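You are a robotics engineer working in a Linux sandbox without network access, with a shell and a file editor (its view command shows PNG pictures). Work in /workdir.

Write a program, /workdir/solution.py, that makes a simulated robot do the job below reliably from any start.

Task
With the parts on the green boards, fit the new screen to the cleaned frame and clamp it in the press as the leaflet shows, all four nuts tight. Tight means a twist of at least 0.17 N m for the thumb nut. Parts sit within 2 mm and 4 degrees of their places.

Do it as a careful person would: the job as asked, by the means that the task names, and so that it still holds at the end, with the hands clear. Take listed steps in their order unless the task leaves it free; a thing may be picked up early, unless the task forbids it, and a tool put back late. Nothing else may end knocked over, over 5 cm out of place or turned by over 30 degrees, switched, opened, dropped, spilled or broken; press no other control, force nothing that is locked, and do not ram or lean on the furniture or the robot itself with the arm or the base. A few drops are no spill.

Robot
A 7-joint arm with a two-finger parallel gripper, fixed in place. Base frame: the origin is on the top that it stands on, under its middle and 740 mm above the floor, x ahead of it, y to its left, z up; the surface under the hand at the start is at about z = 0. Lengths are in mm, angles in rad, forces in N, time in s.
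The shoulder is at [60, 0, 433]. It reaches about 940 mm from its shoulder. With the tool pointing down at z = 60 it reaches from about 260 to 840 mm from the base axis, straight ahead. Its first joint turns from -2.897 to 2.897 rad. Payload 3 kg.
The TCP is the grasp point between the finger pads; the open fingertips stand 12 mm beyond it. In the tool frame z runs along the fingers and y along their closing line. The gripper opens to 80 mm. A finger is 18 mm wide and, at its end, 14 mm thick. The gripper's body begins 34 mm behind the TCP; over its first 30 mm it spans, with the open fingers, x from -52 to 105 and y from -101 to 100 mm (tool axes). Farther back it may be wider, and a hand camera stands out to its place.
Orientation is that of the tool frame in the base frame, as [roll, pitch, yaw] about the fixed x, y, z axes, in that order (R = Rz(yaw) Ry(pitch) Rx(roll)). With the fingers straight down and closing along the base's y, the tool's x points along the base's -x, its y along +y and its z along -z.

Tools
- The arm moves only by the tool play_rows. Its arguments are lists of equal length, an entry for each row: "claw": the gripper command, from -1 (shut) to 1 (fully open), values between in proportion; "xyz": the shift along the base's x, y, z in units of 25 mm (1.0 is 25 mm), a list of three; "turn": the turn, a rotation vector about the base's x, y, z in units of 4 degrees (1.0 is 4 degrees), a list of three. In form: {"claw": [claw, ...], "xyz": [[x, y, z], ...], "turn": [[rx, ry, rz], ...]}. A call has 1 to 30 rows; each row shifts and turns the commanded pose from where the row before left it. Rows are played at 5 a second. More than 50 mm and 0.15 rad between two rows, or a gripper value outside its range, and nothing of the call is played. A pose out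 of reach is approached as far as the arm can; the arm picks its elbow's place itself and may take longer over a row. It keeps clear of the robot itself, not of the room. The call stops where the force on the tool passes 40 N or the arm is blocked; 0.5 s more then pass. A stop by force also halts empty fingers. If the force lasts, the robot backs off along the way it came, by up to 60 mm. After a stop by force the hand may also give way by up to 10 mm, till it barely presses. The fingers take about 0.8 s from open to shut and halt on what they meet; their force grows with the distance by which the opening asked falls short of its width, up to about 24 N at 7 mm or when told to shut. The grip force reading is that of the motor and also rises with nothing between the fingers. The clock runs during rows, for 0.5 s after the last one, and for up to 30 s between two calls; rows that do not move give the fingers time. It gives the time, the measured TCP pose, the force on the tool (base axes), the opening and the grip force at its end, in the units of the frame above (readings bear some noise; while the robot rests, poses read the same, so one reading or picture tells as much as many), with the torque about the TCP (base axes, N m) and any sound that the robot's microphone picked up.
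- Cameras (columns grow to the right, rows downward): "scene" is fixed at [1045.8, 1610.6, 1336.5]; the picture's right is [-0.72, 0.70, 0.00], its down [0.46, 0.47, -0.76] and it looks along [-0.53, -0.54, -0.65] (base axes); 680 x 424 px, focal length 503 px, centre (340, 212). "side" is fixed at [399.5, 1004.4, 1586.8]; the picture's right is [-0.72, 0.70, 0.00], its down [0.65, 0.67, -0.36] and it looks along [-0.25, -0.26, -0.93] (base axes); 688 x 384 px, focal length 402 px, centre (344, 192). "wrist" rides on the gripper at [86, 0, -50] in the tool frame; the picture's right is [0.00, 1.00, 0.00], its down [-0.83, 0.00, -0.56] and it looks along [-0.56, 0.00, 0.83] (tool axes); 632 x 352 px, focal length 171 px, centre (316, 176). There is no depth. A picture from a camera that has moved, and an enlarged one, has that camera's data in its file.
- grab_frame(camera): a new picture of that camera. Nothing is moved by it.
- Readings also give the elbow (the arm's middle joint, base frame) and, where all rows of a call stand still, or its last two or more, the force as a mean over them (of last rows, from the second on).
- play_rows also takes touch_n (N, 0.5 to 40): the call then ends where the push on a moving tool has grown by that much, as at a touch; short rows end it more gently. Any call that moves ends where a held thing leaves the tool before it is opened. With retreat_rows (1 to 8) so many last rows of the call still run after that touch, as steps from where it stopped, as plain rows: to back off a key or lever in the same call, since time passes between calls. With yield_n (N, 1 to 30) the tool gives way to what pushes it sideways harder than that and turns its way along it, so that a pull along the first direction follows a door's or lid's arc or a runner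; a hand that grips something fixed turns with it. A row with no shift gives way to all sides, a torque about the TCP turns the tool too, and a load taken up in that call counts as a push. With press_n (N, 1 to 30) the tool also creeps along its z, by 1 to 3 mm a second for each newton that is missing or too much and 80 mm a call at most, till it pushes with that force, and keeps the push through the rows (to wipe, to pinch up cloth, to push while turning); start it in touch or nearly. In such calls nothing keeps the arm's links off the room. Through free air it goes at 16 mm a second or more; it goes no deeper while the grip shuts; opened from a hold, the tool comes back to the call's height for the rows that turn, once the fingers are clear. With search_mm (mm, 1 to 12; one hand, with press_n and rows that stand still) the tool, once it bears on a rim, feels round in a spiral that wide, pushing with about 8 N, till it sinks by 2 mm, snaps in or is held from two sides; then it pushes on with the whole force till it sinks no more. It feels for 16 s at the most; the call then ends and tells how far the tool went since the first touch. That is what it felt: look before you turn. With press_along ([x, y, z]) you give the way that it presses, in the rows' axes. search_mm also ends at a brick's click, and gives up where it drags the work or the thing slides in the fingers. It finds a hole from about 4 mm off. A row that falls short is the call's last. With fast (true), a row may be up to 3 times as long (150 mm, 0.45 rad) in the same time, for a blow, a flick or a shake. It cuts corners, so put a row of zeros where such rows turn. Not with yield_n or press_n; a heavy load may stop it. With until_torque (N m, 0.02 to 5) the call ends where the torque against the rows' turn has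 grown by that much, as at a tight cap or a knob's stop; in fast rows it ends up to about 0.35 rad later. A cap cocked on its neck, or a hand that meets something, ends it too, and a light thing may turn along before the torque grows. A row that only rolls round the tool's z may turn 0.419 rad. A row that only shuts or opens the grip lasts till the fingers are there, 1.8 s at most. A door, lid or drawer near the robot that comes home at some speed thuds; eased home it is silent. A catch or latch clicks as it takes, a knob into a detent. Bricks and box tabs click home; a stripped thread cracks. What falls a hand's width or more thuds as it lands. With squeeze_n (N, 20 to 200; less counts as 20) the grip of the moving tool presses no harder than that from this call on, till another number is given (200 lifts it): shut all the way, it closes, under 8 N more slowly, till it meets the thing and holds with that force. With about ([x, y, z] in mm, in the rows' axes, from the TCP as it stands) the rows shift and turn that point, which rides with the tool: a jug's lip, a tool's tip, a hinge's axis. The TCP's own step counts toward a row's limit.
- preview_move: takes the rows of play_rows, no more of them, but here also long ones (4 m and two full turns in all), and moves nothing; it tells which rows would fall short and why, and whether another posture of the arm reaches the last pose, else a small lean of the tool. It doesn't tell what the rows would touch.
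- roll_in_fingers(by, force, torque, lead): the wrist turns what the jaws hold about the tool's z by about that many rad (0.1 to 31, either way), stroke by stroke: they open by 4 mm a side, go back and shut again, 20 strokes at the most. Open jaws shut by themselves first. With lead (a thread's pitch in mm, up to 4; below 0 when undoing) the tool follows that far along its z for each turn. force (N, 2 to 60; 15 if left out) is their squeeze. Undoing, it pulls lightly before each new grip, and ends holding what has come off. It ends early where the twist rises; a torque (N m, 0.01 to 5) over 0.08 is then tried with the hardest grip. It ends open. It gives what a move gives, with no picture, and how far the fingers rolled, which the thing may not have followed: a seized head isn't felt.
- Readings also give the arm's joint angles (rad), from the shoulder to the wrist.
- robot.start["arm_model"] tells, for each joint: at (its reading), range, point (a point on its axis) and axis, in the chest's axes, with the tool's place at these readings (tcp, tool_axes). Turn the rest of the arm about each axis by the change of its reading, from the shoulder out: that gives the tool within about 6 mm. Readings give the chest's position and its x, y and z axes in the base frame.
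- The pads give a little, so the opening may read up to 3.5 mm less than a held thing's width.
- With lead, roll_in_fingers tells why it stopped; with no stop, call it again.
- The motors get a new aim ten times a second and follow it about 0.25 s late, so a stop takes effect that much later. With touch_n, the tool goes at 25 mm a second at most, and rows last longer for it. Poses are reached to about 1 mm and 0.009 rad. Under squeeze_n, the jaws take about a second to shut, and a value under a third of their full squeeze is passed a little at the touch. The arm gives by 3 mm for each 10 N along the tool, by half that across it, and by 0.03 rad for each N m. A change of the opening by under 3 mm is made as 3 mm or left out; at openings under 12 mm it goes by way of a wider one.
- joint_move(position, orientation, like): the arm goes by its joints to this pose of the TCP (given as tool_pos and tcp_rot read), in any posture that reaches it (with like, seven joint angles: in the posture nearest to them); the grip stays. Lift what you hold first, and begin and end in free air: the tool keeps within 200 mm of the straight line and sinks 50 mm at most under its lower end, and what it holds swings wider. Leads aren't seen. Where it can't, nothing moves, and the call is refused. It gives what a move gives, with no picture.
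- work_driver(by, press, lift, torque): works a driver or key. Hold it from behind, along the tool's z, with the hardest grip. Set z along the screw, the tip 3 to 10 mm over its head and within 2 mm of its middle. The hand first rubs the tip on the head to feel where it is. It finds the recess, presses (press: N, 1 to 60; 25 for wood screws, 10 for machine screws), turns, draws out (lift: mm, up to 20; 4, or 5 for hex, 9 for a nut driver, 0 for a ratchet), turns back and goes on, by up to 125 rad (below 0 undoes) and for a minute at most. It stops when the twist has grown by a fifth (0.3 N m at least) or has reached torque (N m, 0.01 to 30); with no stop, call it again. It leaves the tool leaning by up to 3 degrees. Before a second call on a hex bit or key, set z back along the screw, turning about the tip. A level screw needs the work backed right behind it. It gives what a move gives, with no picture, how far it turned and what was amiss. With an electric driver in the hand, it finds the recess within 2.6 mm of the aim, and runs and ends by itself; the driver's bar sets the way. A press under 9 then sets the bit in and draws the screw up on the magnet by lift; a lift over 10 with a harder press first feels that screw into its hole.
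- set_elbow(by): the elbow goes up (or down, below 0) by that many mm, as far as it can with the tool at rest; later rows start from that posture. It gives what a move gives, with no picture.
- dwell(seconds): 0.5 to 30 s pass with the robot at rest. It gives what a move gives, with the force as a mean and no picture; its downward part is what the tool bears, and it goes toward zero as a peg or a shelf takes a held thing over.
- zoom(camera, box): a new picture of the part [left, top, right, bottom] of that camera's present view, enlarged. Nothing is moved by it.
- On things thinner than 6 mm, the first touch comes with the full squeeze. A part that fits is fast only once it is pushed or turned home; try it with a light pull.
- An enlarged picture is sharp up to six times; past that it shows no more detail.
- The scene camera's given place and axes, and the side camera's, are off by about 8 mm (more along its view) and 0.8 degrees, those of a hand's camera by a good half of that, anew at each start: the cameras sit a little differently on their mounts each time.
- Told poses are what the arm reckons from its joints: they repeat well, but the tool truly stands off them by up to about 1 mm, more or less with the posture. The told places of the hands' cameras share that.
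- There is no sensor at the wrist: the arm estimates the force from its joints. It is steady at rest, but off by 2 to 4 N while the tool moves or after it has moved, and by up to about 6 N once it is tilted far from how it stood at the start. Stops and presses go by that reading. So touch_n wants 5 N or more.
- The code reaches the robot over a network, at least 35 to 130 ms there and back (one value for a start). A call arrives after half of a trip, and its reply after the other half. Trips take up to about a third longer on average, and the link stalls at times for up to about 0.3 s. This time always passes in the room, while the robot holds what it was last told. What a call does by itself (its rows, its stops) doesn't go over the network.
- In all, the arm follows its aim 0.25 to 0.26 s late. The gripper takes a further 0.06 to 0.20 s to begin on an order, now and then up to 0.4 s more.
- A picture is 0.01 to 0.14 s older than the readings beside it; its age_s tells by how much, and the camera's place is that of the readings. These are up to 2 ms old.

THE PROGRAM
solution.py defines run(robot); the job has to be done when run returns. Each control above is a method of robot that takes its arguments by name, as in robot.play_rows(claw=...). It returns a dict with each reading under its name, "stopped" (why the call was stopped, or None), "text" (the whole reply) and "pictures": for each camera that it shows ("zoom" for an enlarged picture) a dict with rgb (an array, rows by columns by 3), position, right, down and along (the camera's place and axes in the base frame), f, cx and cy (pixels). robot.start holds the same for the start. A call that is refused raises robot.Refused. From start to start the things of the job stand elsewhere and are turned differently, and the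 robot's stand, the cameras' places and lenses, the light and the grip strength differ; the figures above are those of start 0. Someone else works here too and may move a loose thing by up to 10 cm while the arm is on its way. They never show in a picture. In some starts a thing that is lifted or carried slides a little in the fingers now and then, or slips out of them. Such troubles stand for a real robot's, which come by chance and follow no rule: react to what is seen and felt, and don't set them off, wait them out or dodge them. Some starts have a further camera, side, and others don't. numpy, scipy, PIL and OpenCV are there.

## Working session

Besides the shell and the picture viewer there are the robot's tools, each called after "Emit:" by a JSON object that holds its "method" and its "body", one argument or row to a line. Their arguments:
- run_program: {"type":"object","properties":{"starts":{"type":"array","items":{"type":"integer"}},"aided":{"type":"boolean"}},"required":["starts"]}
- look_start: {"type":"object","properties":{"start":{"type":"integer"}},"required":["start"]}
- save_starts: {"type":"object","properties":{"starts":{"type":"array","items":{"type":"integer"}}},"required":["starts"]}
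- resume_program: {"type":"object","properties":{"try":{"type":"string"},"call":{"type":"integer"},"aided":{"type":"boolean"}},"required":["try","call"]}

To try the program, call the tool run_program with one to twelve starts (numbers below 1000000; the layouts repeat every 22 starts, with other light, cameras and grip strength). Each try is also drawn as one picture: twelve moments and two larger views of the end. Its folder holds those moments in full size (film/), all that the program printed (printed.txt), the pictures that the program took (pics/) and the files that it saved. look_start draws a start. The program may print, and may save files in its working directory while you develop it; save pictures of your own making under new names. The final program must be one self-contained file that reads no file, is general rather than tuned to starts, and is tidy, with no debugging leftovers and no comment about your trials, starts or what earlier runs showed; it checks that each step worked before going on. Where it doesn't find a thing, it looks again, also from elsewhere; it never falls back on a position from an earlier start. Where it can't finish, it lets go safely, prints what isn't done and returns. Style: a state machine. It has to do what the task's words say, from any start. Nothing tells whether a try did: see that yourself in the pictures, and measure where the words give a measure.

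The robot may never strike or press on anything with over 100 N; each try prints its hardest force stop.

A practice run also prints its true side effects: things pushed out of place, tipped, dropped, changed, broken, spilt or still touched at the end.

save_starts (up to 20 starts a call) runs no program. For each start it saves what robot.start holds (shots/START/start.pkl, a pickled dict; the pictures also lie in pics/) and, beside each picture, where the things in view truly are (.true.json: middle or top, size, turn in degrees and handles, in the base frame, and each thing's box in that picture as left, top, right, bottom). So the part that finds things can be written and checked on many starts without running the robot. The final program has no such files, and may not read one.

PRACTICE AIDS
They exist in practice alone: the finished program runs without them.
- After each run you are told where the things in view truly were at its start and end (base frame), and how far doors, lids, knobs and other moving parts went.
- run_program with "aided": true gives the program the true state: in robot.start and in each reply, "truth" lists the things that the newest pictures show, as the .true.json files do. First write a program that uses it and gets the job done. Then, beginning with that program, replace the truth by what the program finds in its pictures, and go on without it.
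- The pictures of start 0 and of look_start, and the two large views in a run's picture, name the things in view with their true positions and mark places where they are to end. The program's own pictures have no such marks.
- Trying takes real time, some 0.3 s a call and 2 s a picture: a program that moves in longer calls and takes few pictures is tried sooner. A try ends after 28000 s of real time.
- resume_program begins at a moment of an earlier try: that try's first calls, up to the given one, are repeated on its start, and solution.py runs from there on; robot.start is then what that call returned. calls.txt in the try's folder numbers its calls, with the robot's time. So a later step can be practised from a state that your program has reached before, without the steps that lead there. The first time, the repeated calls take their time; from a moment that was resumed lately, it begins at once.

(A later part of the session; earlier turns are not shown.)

```bash
cd /workdir; cat src/h_arm.py src/g_hand.py
```

```text
class Trouble(Exception):
    """Something didn't go as planned; the step is tried again."""


class Dropped(Trouble):
    """The held thing has left the fingers."""


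class Blocked(Trouble):
    """The hand has met something where the way was thought to be free."""


class Obstructed(Trouble):
    """The held part has landed on something short of its place."""


class OutOfReach(Trouble):
    """There is no clear way to a place."""


class Arm:
    """Moves the tool and works the fingers. Every move starts from the measured pose."""

    def __init__(self, robot):
        self.robot, self.chain = robot, Chain(robot.start)
        self.claw, self.holding = 1.0, False
        self.read(robot.start)

    def read(self, reply):
        self.reply = reply
        self.tool = pose(reply["tool_pos"], Rotation.from_euler("xyz", reply["tcp_rot"]).as_matrix())
        self.joints, self.opening = np.array(reply["joint angles"]), reply["opening"]
        self.force = np.array(reply["ft_force"])
        if self.holding and (self.opening < 2 or "left the" in (reply["stopped"] or "")):
            self.holding = False
            raise Dropped("the part has left the fingers")
        return reply["stopped"]

    def play(self, steps, **options):
        """Plays steps of six numbers as rows. Gives why they were stopped, if they were."""
        for first in range(0, len(steps), 30):
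            rows = np.array(steps[first:first + 30])
            stopped = self.read(self.robot.play_rows(claw=[self.claw] * len(rows), xyz=(rows[:, :3] / 25).tolist(),
                                                     turn=(np.degrees(rows[:, 3:]) / 4).tolist(), **options))
            if stopped:
                return stopped
        return None

    def steps_through(self, goals, stride):
        steps, last = [], self.tool
        for goal in goals:
            step = difference(goal, last)
            count = int(max(np.linalg.norm(step[:3]) / stride, np.linalg.norm(step[3:]) / 0.14)) + 1
            steps, last = steps + [step / count] * count, goal
        return steps

    def move(self, *goals, stride=48.0):
        """Moves through free air. If something is in the way, it backs away from that."""
        for way in (goals, goals[-1:]):
            steps = self.steps_through(way, stride)
            ends = self.tool[:3, 3] + np.cumsum(steps, 0)[:, :3]
            stopped = self.play(steps)
            if stopped:
                last = steps[np.linalg.norm(ends - self.tool[:3, 3], axis=1).argmin()]
                self.play([-last * min(1, 20 / (np.linalg.norm(last[:3]) + 1e-6))])
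                raise Blocked(f"a move was {stopped}")
            miss = np.linalg.norm(self.tool[:3, 3] - goals[-1][:3, 3])
            if miss < 3:
                return
            if miss > 15:
                break
        raise Trouble("a move fell short")

    def rise(self, height, stride=48.0):
        self.move(shift(z=height) @ self.tool, stride=stride)

    def feel(self, goal, stride=1.0, touch=7.0):
        """Moves slowly until it gets there or touches something. Tells whether it touched.

        The force is only an estimate, so a stop counts once the tool gets no farther on a second go.
        """
        for attempt in range(6):
            before = self.tool[:3, 3]
            stopped = self.play(self.steps_through([goal], stride), touch_n=touch)
            left, went = (np.linalg.norm(self.tool[:3, 3] - point) for point in (goal[:3, 3], before))
            if not stopped or left < 0.8:
                return bool(stopped) or left > 1.5
            if attempt and went < 1:
                break
            stride = min(stride, 0.7)
        return True

    def press(self, force, rows=6, **options):
        """Pushes down with a force for a while, and eases off again. Gives the tool's pose under the push."""
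        self.play([np.zeros(6)] * rows, press_n=force, press_along=[0, 0, -1], **options)
        pressed = self.tool
        self.play([np.r_[0, 0, 0.3 * np.clip(self.force[2] - 1, 0, force), 0, 0, 0]])
        return pressed

    def sound(self, goal):
        """Lowers the tool until it bears on something at about a pose. Gives how far above the pose that is."""
        self.feel(shift(z=-1) @ goal, 1.0, 6.0)
        return (self.press(6) - goal)[2, 3]

    def settle(self, goal, points, tolerance, tries=12, slack=0.5):
        """Corrects the pose until points of the tool's frame are within tolerance of their
        places sideways, and within slack in height."""
        for _ in range(tries):
            errors = place(goal, points) - place(self.tool, points)
            if np.hypot(*errors[:, :2].T).max() < tolerance and abs(errors[:, 2].mean()) < slack:
                return
            self.move(moved(self.tool, 0.8 * difference(goal, self.tool)))

    def set_opening(self, opening):
        claw, self.holding = float(np.clip(opening / 40 - 1, -1, 1)), False
        if claw != self.claw:
            self.claw = claw
            self.play([np.zeros(6)])

    def take_posture(self, goal):
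        """Goes by the joints to a pose in free air, with the elbow up. Tells whether it could."""
        joints, orientation = self.chain.solve(goal), Rotation.from_matrix(goal[:3, :3]).as_euler("xyz")
        if joints is None:
            return False
        try:
            reply = self.robot.joint_move(position=goal[:3, 3].tolist(), orientation=orientation.tolist(),
                                          like=joints.tolist())
        except self.robot.Refused:
            return False
        return not self.read(reply)

    def contorted(self):
        """Whether the wrist has flipped over, or is about to as the arm unfolds."""
        return abs(self.joints[4]) > (0.7 if self.joints[5] < 0 else 1.7)

    def raise_elbow(self):
        if abs(self.joints[2]) > 0.3:
            self.read(self.robot.set_elbow(by=200))

    def can_follow(self, stations):
        """Asks the robot whether it could go through the stations, from where it is."""
        poses = [self.tool] + self.arcs(self.tool, stations, 200, 0.6)
        poses = [poses[int(round(i))] for i in np.linspace(0, len(poses) - 1, min(len(poses), 31))]
        rows = np.array([difference(b, a) for a, b in zip(poses, poses[1:])])
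        try:
            reply = self.robot.preview_move(claw=[self.claw] * len(rows), xyz=(rows[:, :3] / 25).tolist(),
                                            turn=(np.degrees(rows[:, 3:]) / 4).tolist())
        except self.robot.Refused:
            return False
        return "fall short" not in reply["text"]

    def arcs(self, start, stations, *strides):
        return [p for a, b in zip([start] + stations, stations) for p in self.arc(a, b, *strides)]

    def arc(self, start, goal, stride=44.0, turning_stride=0.135):
        """Poses that swing round the base from start to goal, the way that the wrist can turn."""
        a, b = self.chain.polar(start), self.chain.polar(goal)
        change = abs(b - a)
        length = np.linalg.norm((np.radians(change[0]) * max(a[1], b[1]), change[1], change[2]))
        turning = np.radians(abs((b - a)[0] + (b - a)[3])) + np.linalg.norm(change[4:])
        count = int(max(length / stride, turning / turning_stride)) + 1
        return [self.chain.unpolar(a + (b - a) * (i + 1) / count) for i in range(count)]


class Camera:
    """The wrist camera. Its true place on the hand is measured on the fingers and the press."""

    WIDE, MIDDLE = (120, 0, 512, 218), (160, 45, 472, 219)

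    def __init__(self, arm):
        self.arm = arm
        self.lens = picture = arm.robot.start["pictures"]["wrist"]
        axes = Rotation.from_matrix(np.c_[picture["right"], picture["down"], picture["along"]]).as_matrix()
        self.mount = inverse(arm.tool) @ pose(picture["position"], axes)
        self.white = white_of(picture)
        self.finger_views = []

    def view(self, picture):
        return View(picture, self.arm.tool @ self.mount, self.arm.tool, self.white)

    def zoom(self, bounds):
        return self.view(self.arm.robot.zoom(camera="wrist", box=[float(b) for b in bounds])["pictures"]["zoom"])

    def shoot(self, points):
        """An enlarged picture that holds the given points."""
        whole = self.view(self.lens)
        pixels = np.clip(whole.project(np.asarray(points)), 0, whole.size)
        shape = whole.size / whole.size[0]
        size = shape * np.clip((np.ptp(pixels, axis=0) / shape).max(), whole.size[0] / 6, whole.size[0])
        corner = np.clip((pixels.min(0) + pixels.max(0) - size) / 2, 0, whole.size - size)
        return self.zoom(np.r_[corner, corner + size])

    def shoot_around(self, middle, radius):
        return self.shoot(middle + radius * np.array([X, -X, Y, -Y]) @ self.arm.tool[:3, :3].T)

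    def look_at_fingers(self):
        """Keeps a picture of the empty fingers, and sets the camera's place by it."""
        fingers = finger_model(self.arm.opening)
        view = self.shoot(place(self.arm.tool, fingers.edges[:, POINT] * (1, 1.25, 1.6)))
        view.camera, view.tool, where = self.mount, np.eye(4), np.eye(4)
        if not self.finger_views:
            front = pose((9, 0, 0), np.c_[Y, Z, X])
            where = search(fingers.at(inverse(front)), [view], front, [np.eye(4)], (14, 18, 18), 1.0)[0][1] @ inverse(front)
        where, _ = fit(fingers, where, [view], (2, 1.5, 1, 0.7, 0.5), (30, 30, 30, 0.005, 0.005, 0.005))
        self.mount = inverse(where) @ self.mount
        self.finger_views.append((view, fingers))

    def calibrate(self, model, where, views, reaches):
        """Fits the camera's place and the pose of a level thing together. Gives that pose."""
        for reach in reaches:
            matrix, pull = np.diag([0.01, 0.01, 0.01, 10, 10, 10, 0.01, 0.01, 0.01, 1e9, 1e9, 10]), np.zeros(12)
            for view, thing, moves in [(v, model.at(where), 1) for v in views] + [(*f, 0) for f in self.finger_views]:
                view.camera = view.tool @ self.mount
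                points, planes, errors, weights = edge_equations(view, thing, reach if moves else 0.5)
                own = -lever(place(inverse(view.tool), points), planes @ view.tool[:3, :3], self.mount[:3, 3])
                change = np.c_[own, moves * lever(points, planes, where[:3, 3])]
                weights = weights * (min(view.scale(where[:3, 3]) / 2, 1) ** 2 if moves else 10)
                matrix += change.T @ (change * weights[:, None])
                pull -= change.T @ (weights * errors)
            step = np.linalg.solve(matrix, pull)
            self.mount, where = moved(self.mount, step[:6]), upright(moved(where, step[6:]))
        for view in views:
            view.camera = view.tool @ self.mount
        return where


# ----------------------------------------------------------------------------------------------
# The robot's own shape and reach.
# ----------------------------------------------------------------------------------------------

TIP = 12.0
HAND_BOXES = [box((-32, -101, -110), (32, 101, -34)), box((-53, -35, -90), (-32, 35, -44)),
              box((32, -30, -100), (97, 30, -48)), box((97, -30, -100), (112, 30, -60)),
              box((-62, -62, -300), (62, 62, -110))]


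def finger_boxes(opening, tip=TIP):
    steps = ((9, 0, 14.4, -6.5, tip), (10, 4, 20, -14, -6.5), (11, 8, 26, -34, -14))
    return [box((-x, side * (opening / 2 + inner), back), (x, side * (opening / 2 + outer), front))
            for x, inner, outer, back, front in steps for side in (1, -1)]


def finger_model(opening):
    """The edges of the fingers that the wrist camera sees, in the tool's frame."""
    lines = (((9.0, 9.39, -5.5), (9.0, 9.39, 8.2), Y, -1), ((8.87, 14.29, -5.5), (8.87, 14.29, 8.2), Y, 0),
             ((9.0, 1.5, 9.17), (9.0, 8.4, 9.17), Z, -1), ((-8.0, 1.5, -6.22), (-8.0, 7.0, -6.22), -Z, -1),
             ((9.2, 17.0, -8.63), (10.24, 23.51, -20.0), Y, 0))
    model = Model()
    for start, end, outward, contrast in lines:
        model += edge_model(np.linspace(start, end, 12), unit(np.subtract(end, start)), X, X, outward, 0, contrast)
    model += skin_model(np.linspace((9, 3, -4), (9, 7, 7), 8), X, DARK)
    model = model.at(shift(y=opening / 2))
    return model + model.at(np.diag([1.0, -1, 1, 1]))


class Chain:
    """The arm's kinematics, for telling what is in easy reach."""

    def __init__(self, start):
        model, chest = start["arm_model"], np.array(start["chest position"])
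        self.at, self.axes = np.array(model["at"]), unit(model["axis"])
        self.points = np.array(model["point"]) + chest
        self.low, self.high = np.transpose(model["range"])
        self.tool = pose(model["tcp"] + chest, Rotation.from_matrix(np.transpose(model["tool_axes"])).as_matrix())
        self.shoulder = self.points[0]

    def forward(self, joints):
        """The tool's pose and how it moves with each joint."""
        link, points, axes = np.eye(4), [], []
        rotations = Rotation.from_rotvec(self.axes * (joints - self.at)[:, None]).as_matrix()
        for rotation, point, axis in zip(rotations, self.points, self.axes):
            points.append(place(link, point))
            axes.append(link[:3, :3] @ axis)
            link = link @ pose(point - rotation @ point, rotation)
        tool = link @ self.tool
        return tool, np.c_[np.cross(axes, tool[:3, 3] - points), axes].T

    def polar(self, tool):
        """A tool pose as bearing, radius, height, the wrist's twist, and lean (three numbers)."""
        away = tool[:3, 3] - self.shoulder
        lean = unit(np.cross(-Z, tool[:3, 2])) * np.radians(angle(-Z, tool[:3, 2]))
        yaw = heading(Rotation.from_rotvec(-lean).apply(-tool[:3, 0]))
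        return np.r_[heading(away), np.hypot(*away[:2]), tool[2, 3], wrap(yaw - heading(away) - 45) + 45, lean]

    def unpolar(self, values):
        bearing, radius, height, twist = values[:4]
        position = self.shoulder * (1, 1, 0) + place(turn(Z, bearing), (radius, 0, height))
        return nudge(np.r_[position, values[4:]]) @ tool_down(bearing + twist)

    def twist_cost(self, tool):
        """Grows toward the ends of the wrist's turn, where the elbow would swing aside."""
        return max(abs(self.polar(tool)[3] - 45) - 100, 0) / 12

    def cramp(self, tool):
        """Grows toward the base, where the wrist passes through its straight posture."""
        return max(340 - self.polar(tool)[1], 0) / 40

    def solve(self, goal):
        """Joint angles with the elbow up that hold the tool at a pose; None if it is out of reach."""
        values = self.polar(goal)
        joints = np.array([np.radians(values[0]), 0.5, 0, 2.0, 0, 0.7, -np.radians(values[3])])
        across = place(turn(Z, values[0]), Y)
        in_plane = self.unpolar(np.r_[values[:4], across * (across @ values[4:])])
        weights = np.array([1, 1, 1, 300, 300, 300])
        low, high = self.low + (0.1, 0.1, 0.1, 0.55, 0.1, 0.02, 0.15), self.high - (0.1, 0.1, 0.1, 0.02, 0.1, 0.1, 0.15)
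        for target, rounds in ((in_plane, 8), (goal, 30)):
            for _ in range(rounds):
                tool, change = self.forward(joints)
                error, change = difference(target, tool) * weights, change * weights[:, None]
                if np.linalg.norm(error) < 0.5:
                    break
                held = ((joints <= low) | (joints >= high)) * 1e4
                step = np.linalg.solve(change.T @ change + np.diag(50 + held), change.T @ error)
                joints = np.clip(joints + step * min(1, 0.4 / abs(step).max()), low, high)
        return joints if np.linalg.norm(error) < 0.5 else None
```

```bash
cd /workdir; cat src/z_run.py src/m_hands.py
```

```text
# ----------------------------------------------------------------------------------------------
# The job, as a state machine. Each state is a method that gives the next one, or None at the end.
# ----------------------------------------------------------------------------------------------

class Job:
    TRIES = 16

    def __init__(self, robot):
        self.arm = Arm(robot)
        self.camera = Camera(self.arm)
        self.scout = Scout(self.arm, self.camera)
        self.finder, self.planner = Finder(self.scout), Planner(self.scout)
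        self.hands = Hands(self.scout, self.planner)
        self.in_the_way = None
        self.part = self.seat = self.where = self.points = self.grip = self.goal = None
        self.direct = self.refused = False
        self.barred, self.tries, self.tightened = [], 0, 0

    def run(self, state):
        while state is not None:
            try:
                state = state()
            except (Trouble, self.arm.robot.Refused) as trouble:
                print(f"Trouble: {trouble}")
                say('  in state', state.__name__)  #D
                state = None if state in (self.finish, self.give_up) else self.after(trouble)

    def after(self, trouble):
        """The state that deals with a trouble."""
        self.tries += 4 if isinstance(trouble, Blocked) else 1
        if self.tries > self.TRIES:
            return self.give_up
        if isinstance(trouble, Dropped):
            return self.after_drop
        return self.put_aside if self.arm.holding else self.back_off

    def map_bench(self):
        scout = self.scout
        self.camera.look_at_fingers()
        scout.find_press()
        scout.survey_bench()
        scout.measure_press()
        say('press', scout.press[:3, 3], heading(scout.press[:3, 0]))  #D
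        self.in_the_way = [PLATE] + self.finder.on_press()
        return self.next_step

    def next_step(self):
        """Clears the press, fits the parts in the leaflet's order, and goes round the nuts once more."""
        fitted = self.scout.fitted
        self.barred = []
        snapshot(self)  #D
        if self.in_the_way:
            self.part, self.seat = self.in_the_way[0], None
        elif len(fitted) < len(STEPS):
            self.part, anchor, position = STEPS[len(fitted)]
            self.seat = (self.scout.press if anchor is PRESS else self.scout.frame) @ shift(*position)
        elif self.tightened < len(STUDS):
            self.part, self.seat = fitted[self.tightened - len(STUDS)]
        else:
            return self.finish
        say('STEP', len(fitted), self.part.name, 'park' if self.seat is None else '')  #D
        return self.locate

    def locate(self):
        if len(self.scout.fitted) == len(STEPS):
            self.where, self.points = self.seat, self.scout.low
            return self.tighten
        self.where, points = self.finder.find(self.part)
        self.scout.forget(self.part, self.where)
        self.points = np.vstack([points, self.scout.low, self.finder.left_points()])
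        if self.part is NUT and self.seat is not None and self.on_stud():
            return self.tighten
        self.finder.left.append((self.part, self.where))
        leaning = tilt(self.where) > (60 if self.part is STOP else 20)
        return self.plan_aside if self.seat is None or leaning else self.plan_direct

    def on_stud(self):
        offset = (self.where - self.seat)[:3, 3]
        return np.hypot(*offset[:2]) < 2 and -2 < offset[2] < NUT.entry - 1 and tilt(self.where) < 8

    def seat_berth(self):
        poses = [(0, self.seat @ like) for like in self.part.like_turns()]
        return Berth(poses, self.seat[2, 3] + self.part.floor, self.scout.press_points(), self.part.drop, 18)

    def choose(self, options, berths):
        """Picks a grip and a goal that the arm can go to. Tells whether there is one."""
        barred = list(self.barred)
        for _ in range(3):
            choice = self.planner.choose(options, self.where, self.points, berths, barred)
            if choice is None:
                return False
            self.grip, self.goal = choice
            tools = [self.where @ self.grip.hold, shift(z=5) @ self.goal @ self.grip.hold]
            if self.scout.can_visit(tools, HAND_BOXES + self.grip.fingers() + self.grip.load()):
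                return True
            say('  cannot visit')  #D
            barred.append(tools[0])
        return False

    def plan_direct(self):
        berth, options = self.seat_berth(), grips(self.part, self.where)
        if self.part is NUT:
            options = [grip for grip in options if grip.coaxial()]
        self.direct = self.choose(options, lambda grip: berth)
        return self.pick if self.direct else self.plan_aside

    def free_spots(self, wish):
        """A few free places on the bench for the part in hand, well apart."""
        spots = []
        for spot in self.scout.free_spots(self.part, wish, self.finder.left_points()):
            if len(spots) < 15 and all(np.linalg.norm(difference(spot, other) * (1, 1, 1, 0, 0, 80)) > 70 for other in spots):
                spots.append(spot)
        if tilt(self.where) > 40:
            spots.sort(key=lambda spot: sorted(self.planner.rightings(spot).values())[1] > 3)
        return spots[:5]

    def plan_aside(self):
        self.direct = False
        options = sum((kind(self.part, self.where) for kind in (grips, rough_grips, side_grips)), [])
        for spot in self.free_spots(self.where[:3, 3]):
            if self.choose(options, self.planner.bench_berths(self.where, spot)):
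                say('  spot', place(inverse(self.scout.press), spot[:3, 3]), 'tilt %.0f' % tilt(self.goal))  #D
                return self.pick
        raise Trouble(f"there is no way to take hold of the {self.part.name}")

    def pick(self):
        part, grip, tool = self.part, self.grip, self.where @ self.grip.hold
        self.barred.append(tool)
        self.scout.travel(tool @ shift(z=-25), opening=grip.width + 2 * grip.gap)
        gauged = part.thin and tilt(self.where) < 12
        self.hands.look_again(part, self.where, 3.5 if gauged else 2.5)
        if gauged:
            self.where = self.hands.gauge(grip, self.where, self.points)
        self.hands.reach_for(grip, self.where)
        self.hands.shut_on(grip, self.where)
        self.barred.pop()
        self.finder.left.pop()
        self.arm.rise(25, 10)
        return self.insert if self.direct else self.set_aside

    def set_aside(self):
        self.hands.set_down(self.grip, self.goal)
        self.hands.let_go()
        self.finder.left.append((self.part, self.goal))
        if self.seat is None:
            self.in_the_way.pop(0)
            if self.part.large:
                self.scout.survey_around(self.where[:3, 3])
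            return self.next_step
        self.tries += 1
        return self.give_up if self.tries > self.TRIES else self.look_over_press if self.refused else self.locate

    def look_over_press(self):
        """Looks for what may have kept a part out of its place."""
        self.refused = False
        self.scout.survey_around(self.scout.press[:3, 3])
        self.in_the_way = self.finder.on_press()
        return self.next_step if self.in_the_way else self.locate

    def put_aside(self):
        """Finds a place on the bench for a part that couldn't be fitted."""
        self.arm.rise(20, 10)
        self.direct = False
        for spot in self.free_spots(self.arm.tool[:3, 3]):
            berth = self.planner.bench_berths(self.where, spot)(self.grip)
            cost, self.goal = min(((cost + self.planner.awkwardness(self.grip, goal @ self.grip.hold, berth), goal)
                                   for cost, goal in berth.poses), key=lambda option: option[0])
            if cost < np.inf:
                return self.set_aside
        return self.give_up

    def insert(self):
        try:
            self.hands.insert(self.grip, self.goal, self.seat_berth())
        except Obstructed:
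            self.refused = True
            raise
        if self.part is NUT:
            return self.screw_down
        self.hands.let_go()
        self.finder.left.append((self.part, self.goal))
        return self.press_home if self.part.thin else self.check

    def press_home(self):
        if not self.hands.press_home(self.part, self.goal):
            raise Trouble(f"the {self.part.name} doesn't lie flush")
        return self.check

    def tighten(self):
        """Goes back to a nut that is on its stud."""
        self.goal, self.grip = self.seat, self.planner.twister(self.where)
        self.scout.travel(self.where @ self.grip.hold @ shift(z=-25), opening=self.grip.width + 2 * self.grip.gap)
        self.hands.reach_for(self.grip, self.where)
        return self.screw_down

    def screw_down(self):
        again = len(self.scout.fitted) == len(STEPS)
        if not again:
            self.finder.left.append((self.part, self.goal))
        if not self.hands.screw_down():
            raise Trouble("the nut hasn't got tight")
        if again:
            self.tightened, self.tries = self.tightened + 1, 0
        return self.next_step if again else self.check

    def check(self):
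        """Looks whether the part is in its seat."""
        where, seated = self.finder.measure(self.part, self.goal)
        if not seated:
            raise Trouble(f"the {self.part.name} isn't seated")
        if self.part is FRAME:
            self.scout.frame = upright(where)
            self.goal = self.scout.frame = self.hands.gauge_frame()
        self.finder.left.pop()
        self.scout.fitted.append((self.part, self.goal))
        self.tries = 0
        return self.next_step

    def after_drop(self):
        """Looks for a part that has slipped out, first in its seat if it was over that."""
        below = self.arm.tool @ inverse(self.grip.hold)
        self.arm.rise(20, 10)
        self.arm.set_opening(40)
        if self.direct and np.hypot(*(below - self.goal)[:2, 3]) < 8:
            self.finder.left.append((self.part, self.goal))
            return self.locate if self.part is NUT else self.press_home if self.part.thin else self.check
        self.finder.lose(self.part, below[:3, 3])
        return self.locate

    def back_off(self):
        """Frees the fingers and goes up, to try again."""
        arm = self.arm
        if arm.claw == -1 and arm.opening > 2:
            arm.set_opening(arm.opening + 8)
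        if arm.tool[2, 3] < 90:
            arm.move(arm.tool @ shift(z=-20), stride=10)
        return self.map_bench if self.in_the_way is None else self.locate

    def finish(self):
        print("The screen is fitted and clamped.")
        self.arm.rise(60)

    def give_up(self):
        """Tells what is left to do, lowers what the hand holds until it lands, and draws back."""
        arm = self.arm
        undone = [f"the {part.name}" for part, _, _ in STEPS[len(self.scout.fitted):]]
        print("Not done:", ", ".join(undone + ["the last tightening of the nuts"]))
        if arm.holding:
            arm.feel(shift(z=-lowest(arm.tool, self.grip.load())) @ arm.tool, 3, 6)
            arm.set_opening(arm.opening + 8)
        arm.rise(max(130 - arm.tool[2, 3], 0))


def run(robot):
    job = Job(robot)
    job.run(job.map_bench)


# ----------------------------------------------------------------------------------------------
# Handling parts.
# ----------------------------------------------------------------------------------------------

class Hands:
    """Takes parts up, sets them down, presses them home, and screws nuts on."""

    SEEN_TIP = 9.2
    REACHES = (2, 1.5, 1, 0.8, 0.6, 0.4)
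    CORNERS = ((50, 16.5), (-50, -16.5))
    TWIST = 0.28

    def __init__(self, scout, planner):
        self.scout, self.planner, self.arm, self.camera = scout, planner, scout.arm, scout.camera

    def fingers(self, tool):
        """The boxes by which the fingers hide things."""
        return [(tool @ middle, half) for middle, half in finger_boxes(self.arm.opening, self.SEEN_TIP)]

    def look_again(self, part, where, limit):
        """The pose of a part at a known height, from the hand's present place. It must be near where it was seen."""
        view, boxes = self.camera.shoot(place(where, 1.3 * part.points)), self.fingers(self.arm.tool)
        seen, _ = fit(part.model, where, [view], (limit, *self.REACHES), (3, 3, 0.05, 0.002, 0.002, 0.05), boxes)
        belief = credence(part, seen, [view], boxes)
        say('  pre', difference(seen, where)[[0, 1, 5]] * (1, 1, 57.3), 'belief %.2f' % belief, truth_of(part, seen))  #D
        keep('pre ' + part.name, [view], where=seen)  #D
        if belief < 0.18 or np.linalg.norm((seen - where)[:3, 3]) > limit:
            raise Trouble(f"the {part.name} isn't where it was")
        return seen

    def gauge(self, grip, where, points):
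        """Learns the height of a thin part by touching its top, and gives its pose."""
        arm, hover, resting = self.arm, self.arm.tool, self.planner.resting(grip, where, points)
        arm.set_opening(0)
        arm.move(shift(z=5) @ resting)
        height = arm.sound(resting)
        say('  gauge %.2f' % height, 'lean %.0f' % angle(resting[:3, 2], -Z), truth_of(grip.part, where))  #D
        arm.move(hover)
        arm.set_opening(grip.width + 2 * grip.gap)
        if abs(height) > 2.5:
            raise Trouble(f"the {grip.part.name} isn't felt where it was seen")
        return self.look_again(grip.part, shift(z=height) @ where, 2.5)

    def reach_for(self, grip, where):
        """Goes down until a part is between the open fingers."""
        arm, tool = self.arm, where @ grip.hold
        depth = TIP - place(inverse(grip.hold), grip.part.points)[:, 2].min()
        tips = [(x, 0, TIP) for x in (-9, 9)]
        above = tool @ shift(z=-min(depth, 2 * grip.part.bite) - 2.5)
        arm.move(above)
        arm.settle(above, tips, grip.gap / 5, 4, 1)
        if not arm.feel(tool, 1.5):
            arm.settle(tool, tips, 0.7, 8 if grip.part.thin else 3, 0.3)
        say('  at', place(inverse(tool), arm.tool[:3, 3]), arm.force)  #D
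        if place(inverse(arm.tool), tool[:3, 3])[2] > 0.45 * grip.part.bite:
            raise Trouble(f"the fingers didn't get down beside the {grip.part.name}")

    def shut_on(self, grip, where):
        arm = self.arm
        arm.set_opening(0)
        say('  shut', arm.opening, place(inverse(where @ grip.hold), arm.tool[:3, 3]), arm.force)  #D
        if not max(min(*grip.part.body[:2], grip.width) - 4.5, 4) < arm.opening < grip.width + 1.5:
            raise Trouble(f"the fingers didn't shut on the {grip.part.name}")
        offset = place(inverse(where @ grip.hold), arm.tool[:3, 3]) * (1, 0, 1)
        grip.hold, arm.holding = grip.hold @ shift(*offset), True

    def regard(self, grip):
        """Measures how the part sits in the fingers, in which it may have slid. Gives the picture."""
        part, held = grip.part, inverse(grip.hold)
        view = self.camera.shoot(place(self.arm.tool @ held, 1.5 * part.points))
        back = self.camera.mount[:3, 3] - held[:3, 3]
        frame = shift(*held[:3, 3]) @ turn(Y, np.degrees(np.arctan2(back[0], back[2])))
        local, start, boxes = view.within(self.arm.tool @ frame), inverse(frame) @ held, self.fingers(inverse(frame))
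        if not part.tiny:
            start = self.slid(part, start, local, boxes)
        seen, share = fit(part.model, start, [local], self.REACHES, (1, 0.5, 0.15, 0.01, 0.03, 0.01), boxes)
        say('  hand', difference(frame @ seen, held) * S6, 'share %.2f' % share, truth_of(part, self.arm.tool @ frame @ seen))  #D
        keep('hand ' + part.name, [view], where=self.arm.tool @ frame @ seen, hold=grip.hold, opening=self.arm.opening, mount=self.camera.mount)  #D
        if share < 0.15:
            raise Trouble(f"the {part.name} has shifted in the fingers")
        grip.hold = inverse(frame @ seen)
        return view

    def slid(self, part, held, view, boxes):
        """The pose to which a held part has slid between the pads, if it clearly has. The view is
        told in a frame whose z points to the camera and whose y is the fingers' closing line."""
        step, span = np.clip(part.radius / 25, 0.5, 2), min(part.radius / 2, 14)
        turns = [lean @ held for lean in leans([Y], range(-24, 25, 6))]
        guesses = [held] + [guess for _, guess in search(part.model, [view], np.eye(4), turns, (span, step, span), step, 2)]
        fits = [fit(part.model, guess, [view], self.REACHES, (3, 0.5, 3, 0.05, 0.2, 0.02), boxes) for guess in guesses]
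        beliefs = [share * (share + credence(part, where, [view], boxes)) for where, share in fits]
        best = fits[np.argmax(beliefs) if max(beliefs) > 1.4 * beliefs[0] else 0][0]
        slide = difference(best, held)
        say('  slide', slide * S6, np.round(100 * np.array(beliefs)).astype(int))  #D
        return best if np.linalg.norm(slide[:3]) > 1.7 or abs(slide[4]) > 0.06 else held

    def sight(self, view, grip, seat):
        """A seat in the frame, put right by a picture that shows the frame behind the held part."""
        frame = self.scout.frame
        boxes = self.fingers(self.arm.tool) + [(self.arm.tool @ middle, half) for middle, half in grip.load()]
        seen, share = fit(FRAME.model, frame, [view], self.REACHES, (3, 3, 0.02, 0.001, 0.001, 0.01), boxes)
        say('  sight', difference(inverse(frame) @ seen, np.eye(4))[[0, 1, 5]] * (1, 1, 57.3), '%.2f' % share)  #D
        return seen @ inverse(frame) @ seat if share > 0.3 else seat

    def miss(self, grip, goal):
        """How far the held part is from a pose."""
        return (self.arm.tool @ inverse(grip.hold) - goal)[:3, 3]

    def aim(self, grip, goal, height):
        """Brings the held part exactly over a pose."""
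        part = grip.part
        ends = place(inverse(grip.hold), [part.low, np.r_[part.high[:2], part.low[2]]])
        self.arm.settle(shift(z=height) @ goal @ grip.hold, ends, 0.35, 10)

    def set_down(self, grip, goal):
        """Carries the part to a place on the bench and lowers it until it lands."""
        try:
            self.scout.travel(shift(z=10) @ goal @ grip.hold, grip.load())
            self.arm.feel(shift(z=-2) @ goal @ grip.hold, 1.0, 6.0)
            say('  down', self.miss(grip, goal), self.arm.force)  #D
            if self.miss(grip, goal)[2] > 7:
                raise Obstructed("something lies there")
        except Obstructed:
            self.scout.note_obstacle(goal[:3, 3])
            raise

    def insert(self, grip, planned, berth):
        """Carries the part to its seat and lowers it as far as the fingers can go."""
        arm, part = self.arm, grip.part
        self.scout.travel(shift(z=part.entry + 7) @ planned @ grip.hold, grip.load())
        for attempt in range(4):
            view = self.regard(grip)
            seat = self.sight(view, grip, planned) if part.thin else planned
            if angle((seat @ grip.hold)[:3, 2], -Z) > berth.lean + 4:
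                raise Trouble(f"the {part.name} has turned in the fingers")
            least = part.entry - 2 if part is NUT else min(self.planner.shortfall(grip, seat @ grip.hold, berth), part.drop)
            self.aim(grip, seat, max(part.entry, least) + 1.5)
            say('  above', difference(inverse(seat) @ arm.tool @ inverse(grip.hold), np.eye(4)) * S6, 'least %.1f' % least)  #D
            touched = arm.feel(shift(z=least - 1) @ seat @ grip.hold, 1.5 if part.entry > 12 else 0.7, 6.0)
            say('  down', touched, difference(inverse(seat) @ arm.tool @ inverse(grip.hold), np.eye(4)) * S6, arm.force)  #D
            if self.miss(grip, seat)[2] > least + 1.3 and not part.thin:
                arm.press(10, 10, search_mm=2.5)
                say('  search', difference(inverse(seat) @ arm.tool @ inverse(grip.hold), np.eye(4)) * S6, arm.force)  #D
            miss = self.miss(grip, seat)
            if miss[2] < max(least, part.entry * part.thin) + 1.5 and not (part.thin and np.hypot(*miss[:2]) > 0.7 + 0.2 * attempt):
                if part is STOP:
                    arm.press(12)
                return
            arm.rise(part.entry + 7 - miss[2], 15)
        raise Obstructed(f"the {part.name} doesn't go into its place")

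    def let_go(self):
        arm = self.arm
        arm.set_opening(arm.opening + 2 * PLAY + 1.5)
        arm.move(arm.tool @ shift(z=-15), stride=8)

    def land_thumb(self, point, level):
        """Sets the shut fingers down over a point in the frame, clear of its rim. Gives the pose
        that they would have on a level above its floor, and how far above that they have landed."""
        spot = self.scout.frame @ shift(*np.clip(point, *self.CORNERS[::-1]), FRAME_FLOOR + level + TIP)
        tools = [spot @ tool_down(yaw) for yaw in (90, -90)]
        points = self.scout.press_points()
        tool = min(tools, key=lambda tool: self.planner.strain(tool, points) + angle(tool[:3, 0], self.arm.tool[:3, 0]) / 100)
        self.scout.travel(shift(z=9) @ tool, opening=0)
        self.arm.settle(shift(z=9) @ tool, [(0, 0, TIP)], 1.0, 3, 2)
        height = self.arm.sound(tool)
        say('  thumb', point, '%.2f' % height)  #D
        return tool, height

    def gauge_frame(self):
        """The frame's pose, with the height and the slope that the fingers feel on its floor."""
        heights = []
        for corner in self.CORNERS:
            heights.append(self.land_thumb(corner, 0)[1])
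            self.arm.rise(10)
        across = np.r_[np.subtract(*self.CORNERS), 0]
        slope = np.degrees((heights[0] - heights[1]) / np.linalg.norm(across))
        return self.scout.frame @ shift(z=np.mean(heights)) @ turn(np.cross(across, Z), slope)

    def press_home(self, part, seat):
        """Presses a thin part into its place with the shut fingers. Tells whether it lies flush then."""
        middle = place(inverse(self.scout.frame), seat[:3, 3])
        level, flush = max(middle[2] + part.high[2] - FRAME_FLOOR, 0), True
        for point in self.CORNERS if part.large else [middle[:2]]:
            tool, height = self.land_thumb(point, level)
            for force in (9, 12, 15):
                if 0.6 < height < 4.8:
                    height = (self.arm.press(force, 10, search_mm=3) - tool)[2, 3]
                    say('  rub', force, '%.2f' % height, self.arm.reply['text'].split('\n')[-1][:150])  #D
            flush &= height <= 0.6
            self.arm.rise(10)
        return flush

    def screw_down(self):
        """Turns the nut between the fingers until it is tight. Tells whether it got so."""
        arm, tight = self.arm, False
        arm.holding = False
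        for _ in range(5):
            stopped = arm.read(arm.robot.roll_in_fingers(by=31, force=15, torque=self.TWIST, lead=1.0))
            say('  roll', arm.tool[:3, 3], arm.opening, [l for l in arm.reply['text'].split('\n') if l.startswith(('fingers', 'stro', 'stop'))])  #D
            tight = "torque asked for" in (stopped or "")
            if tight:
                break
        arm.claw = arm.opening / 40 - 1
        arm.move(arm.tool @ shift(z=-15), stride=8)
        return tight
```

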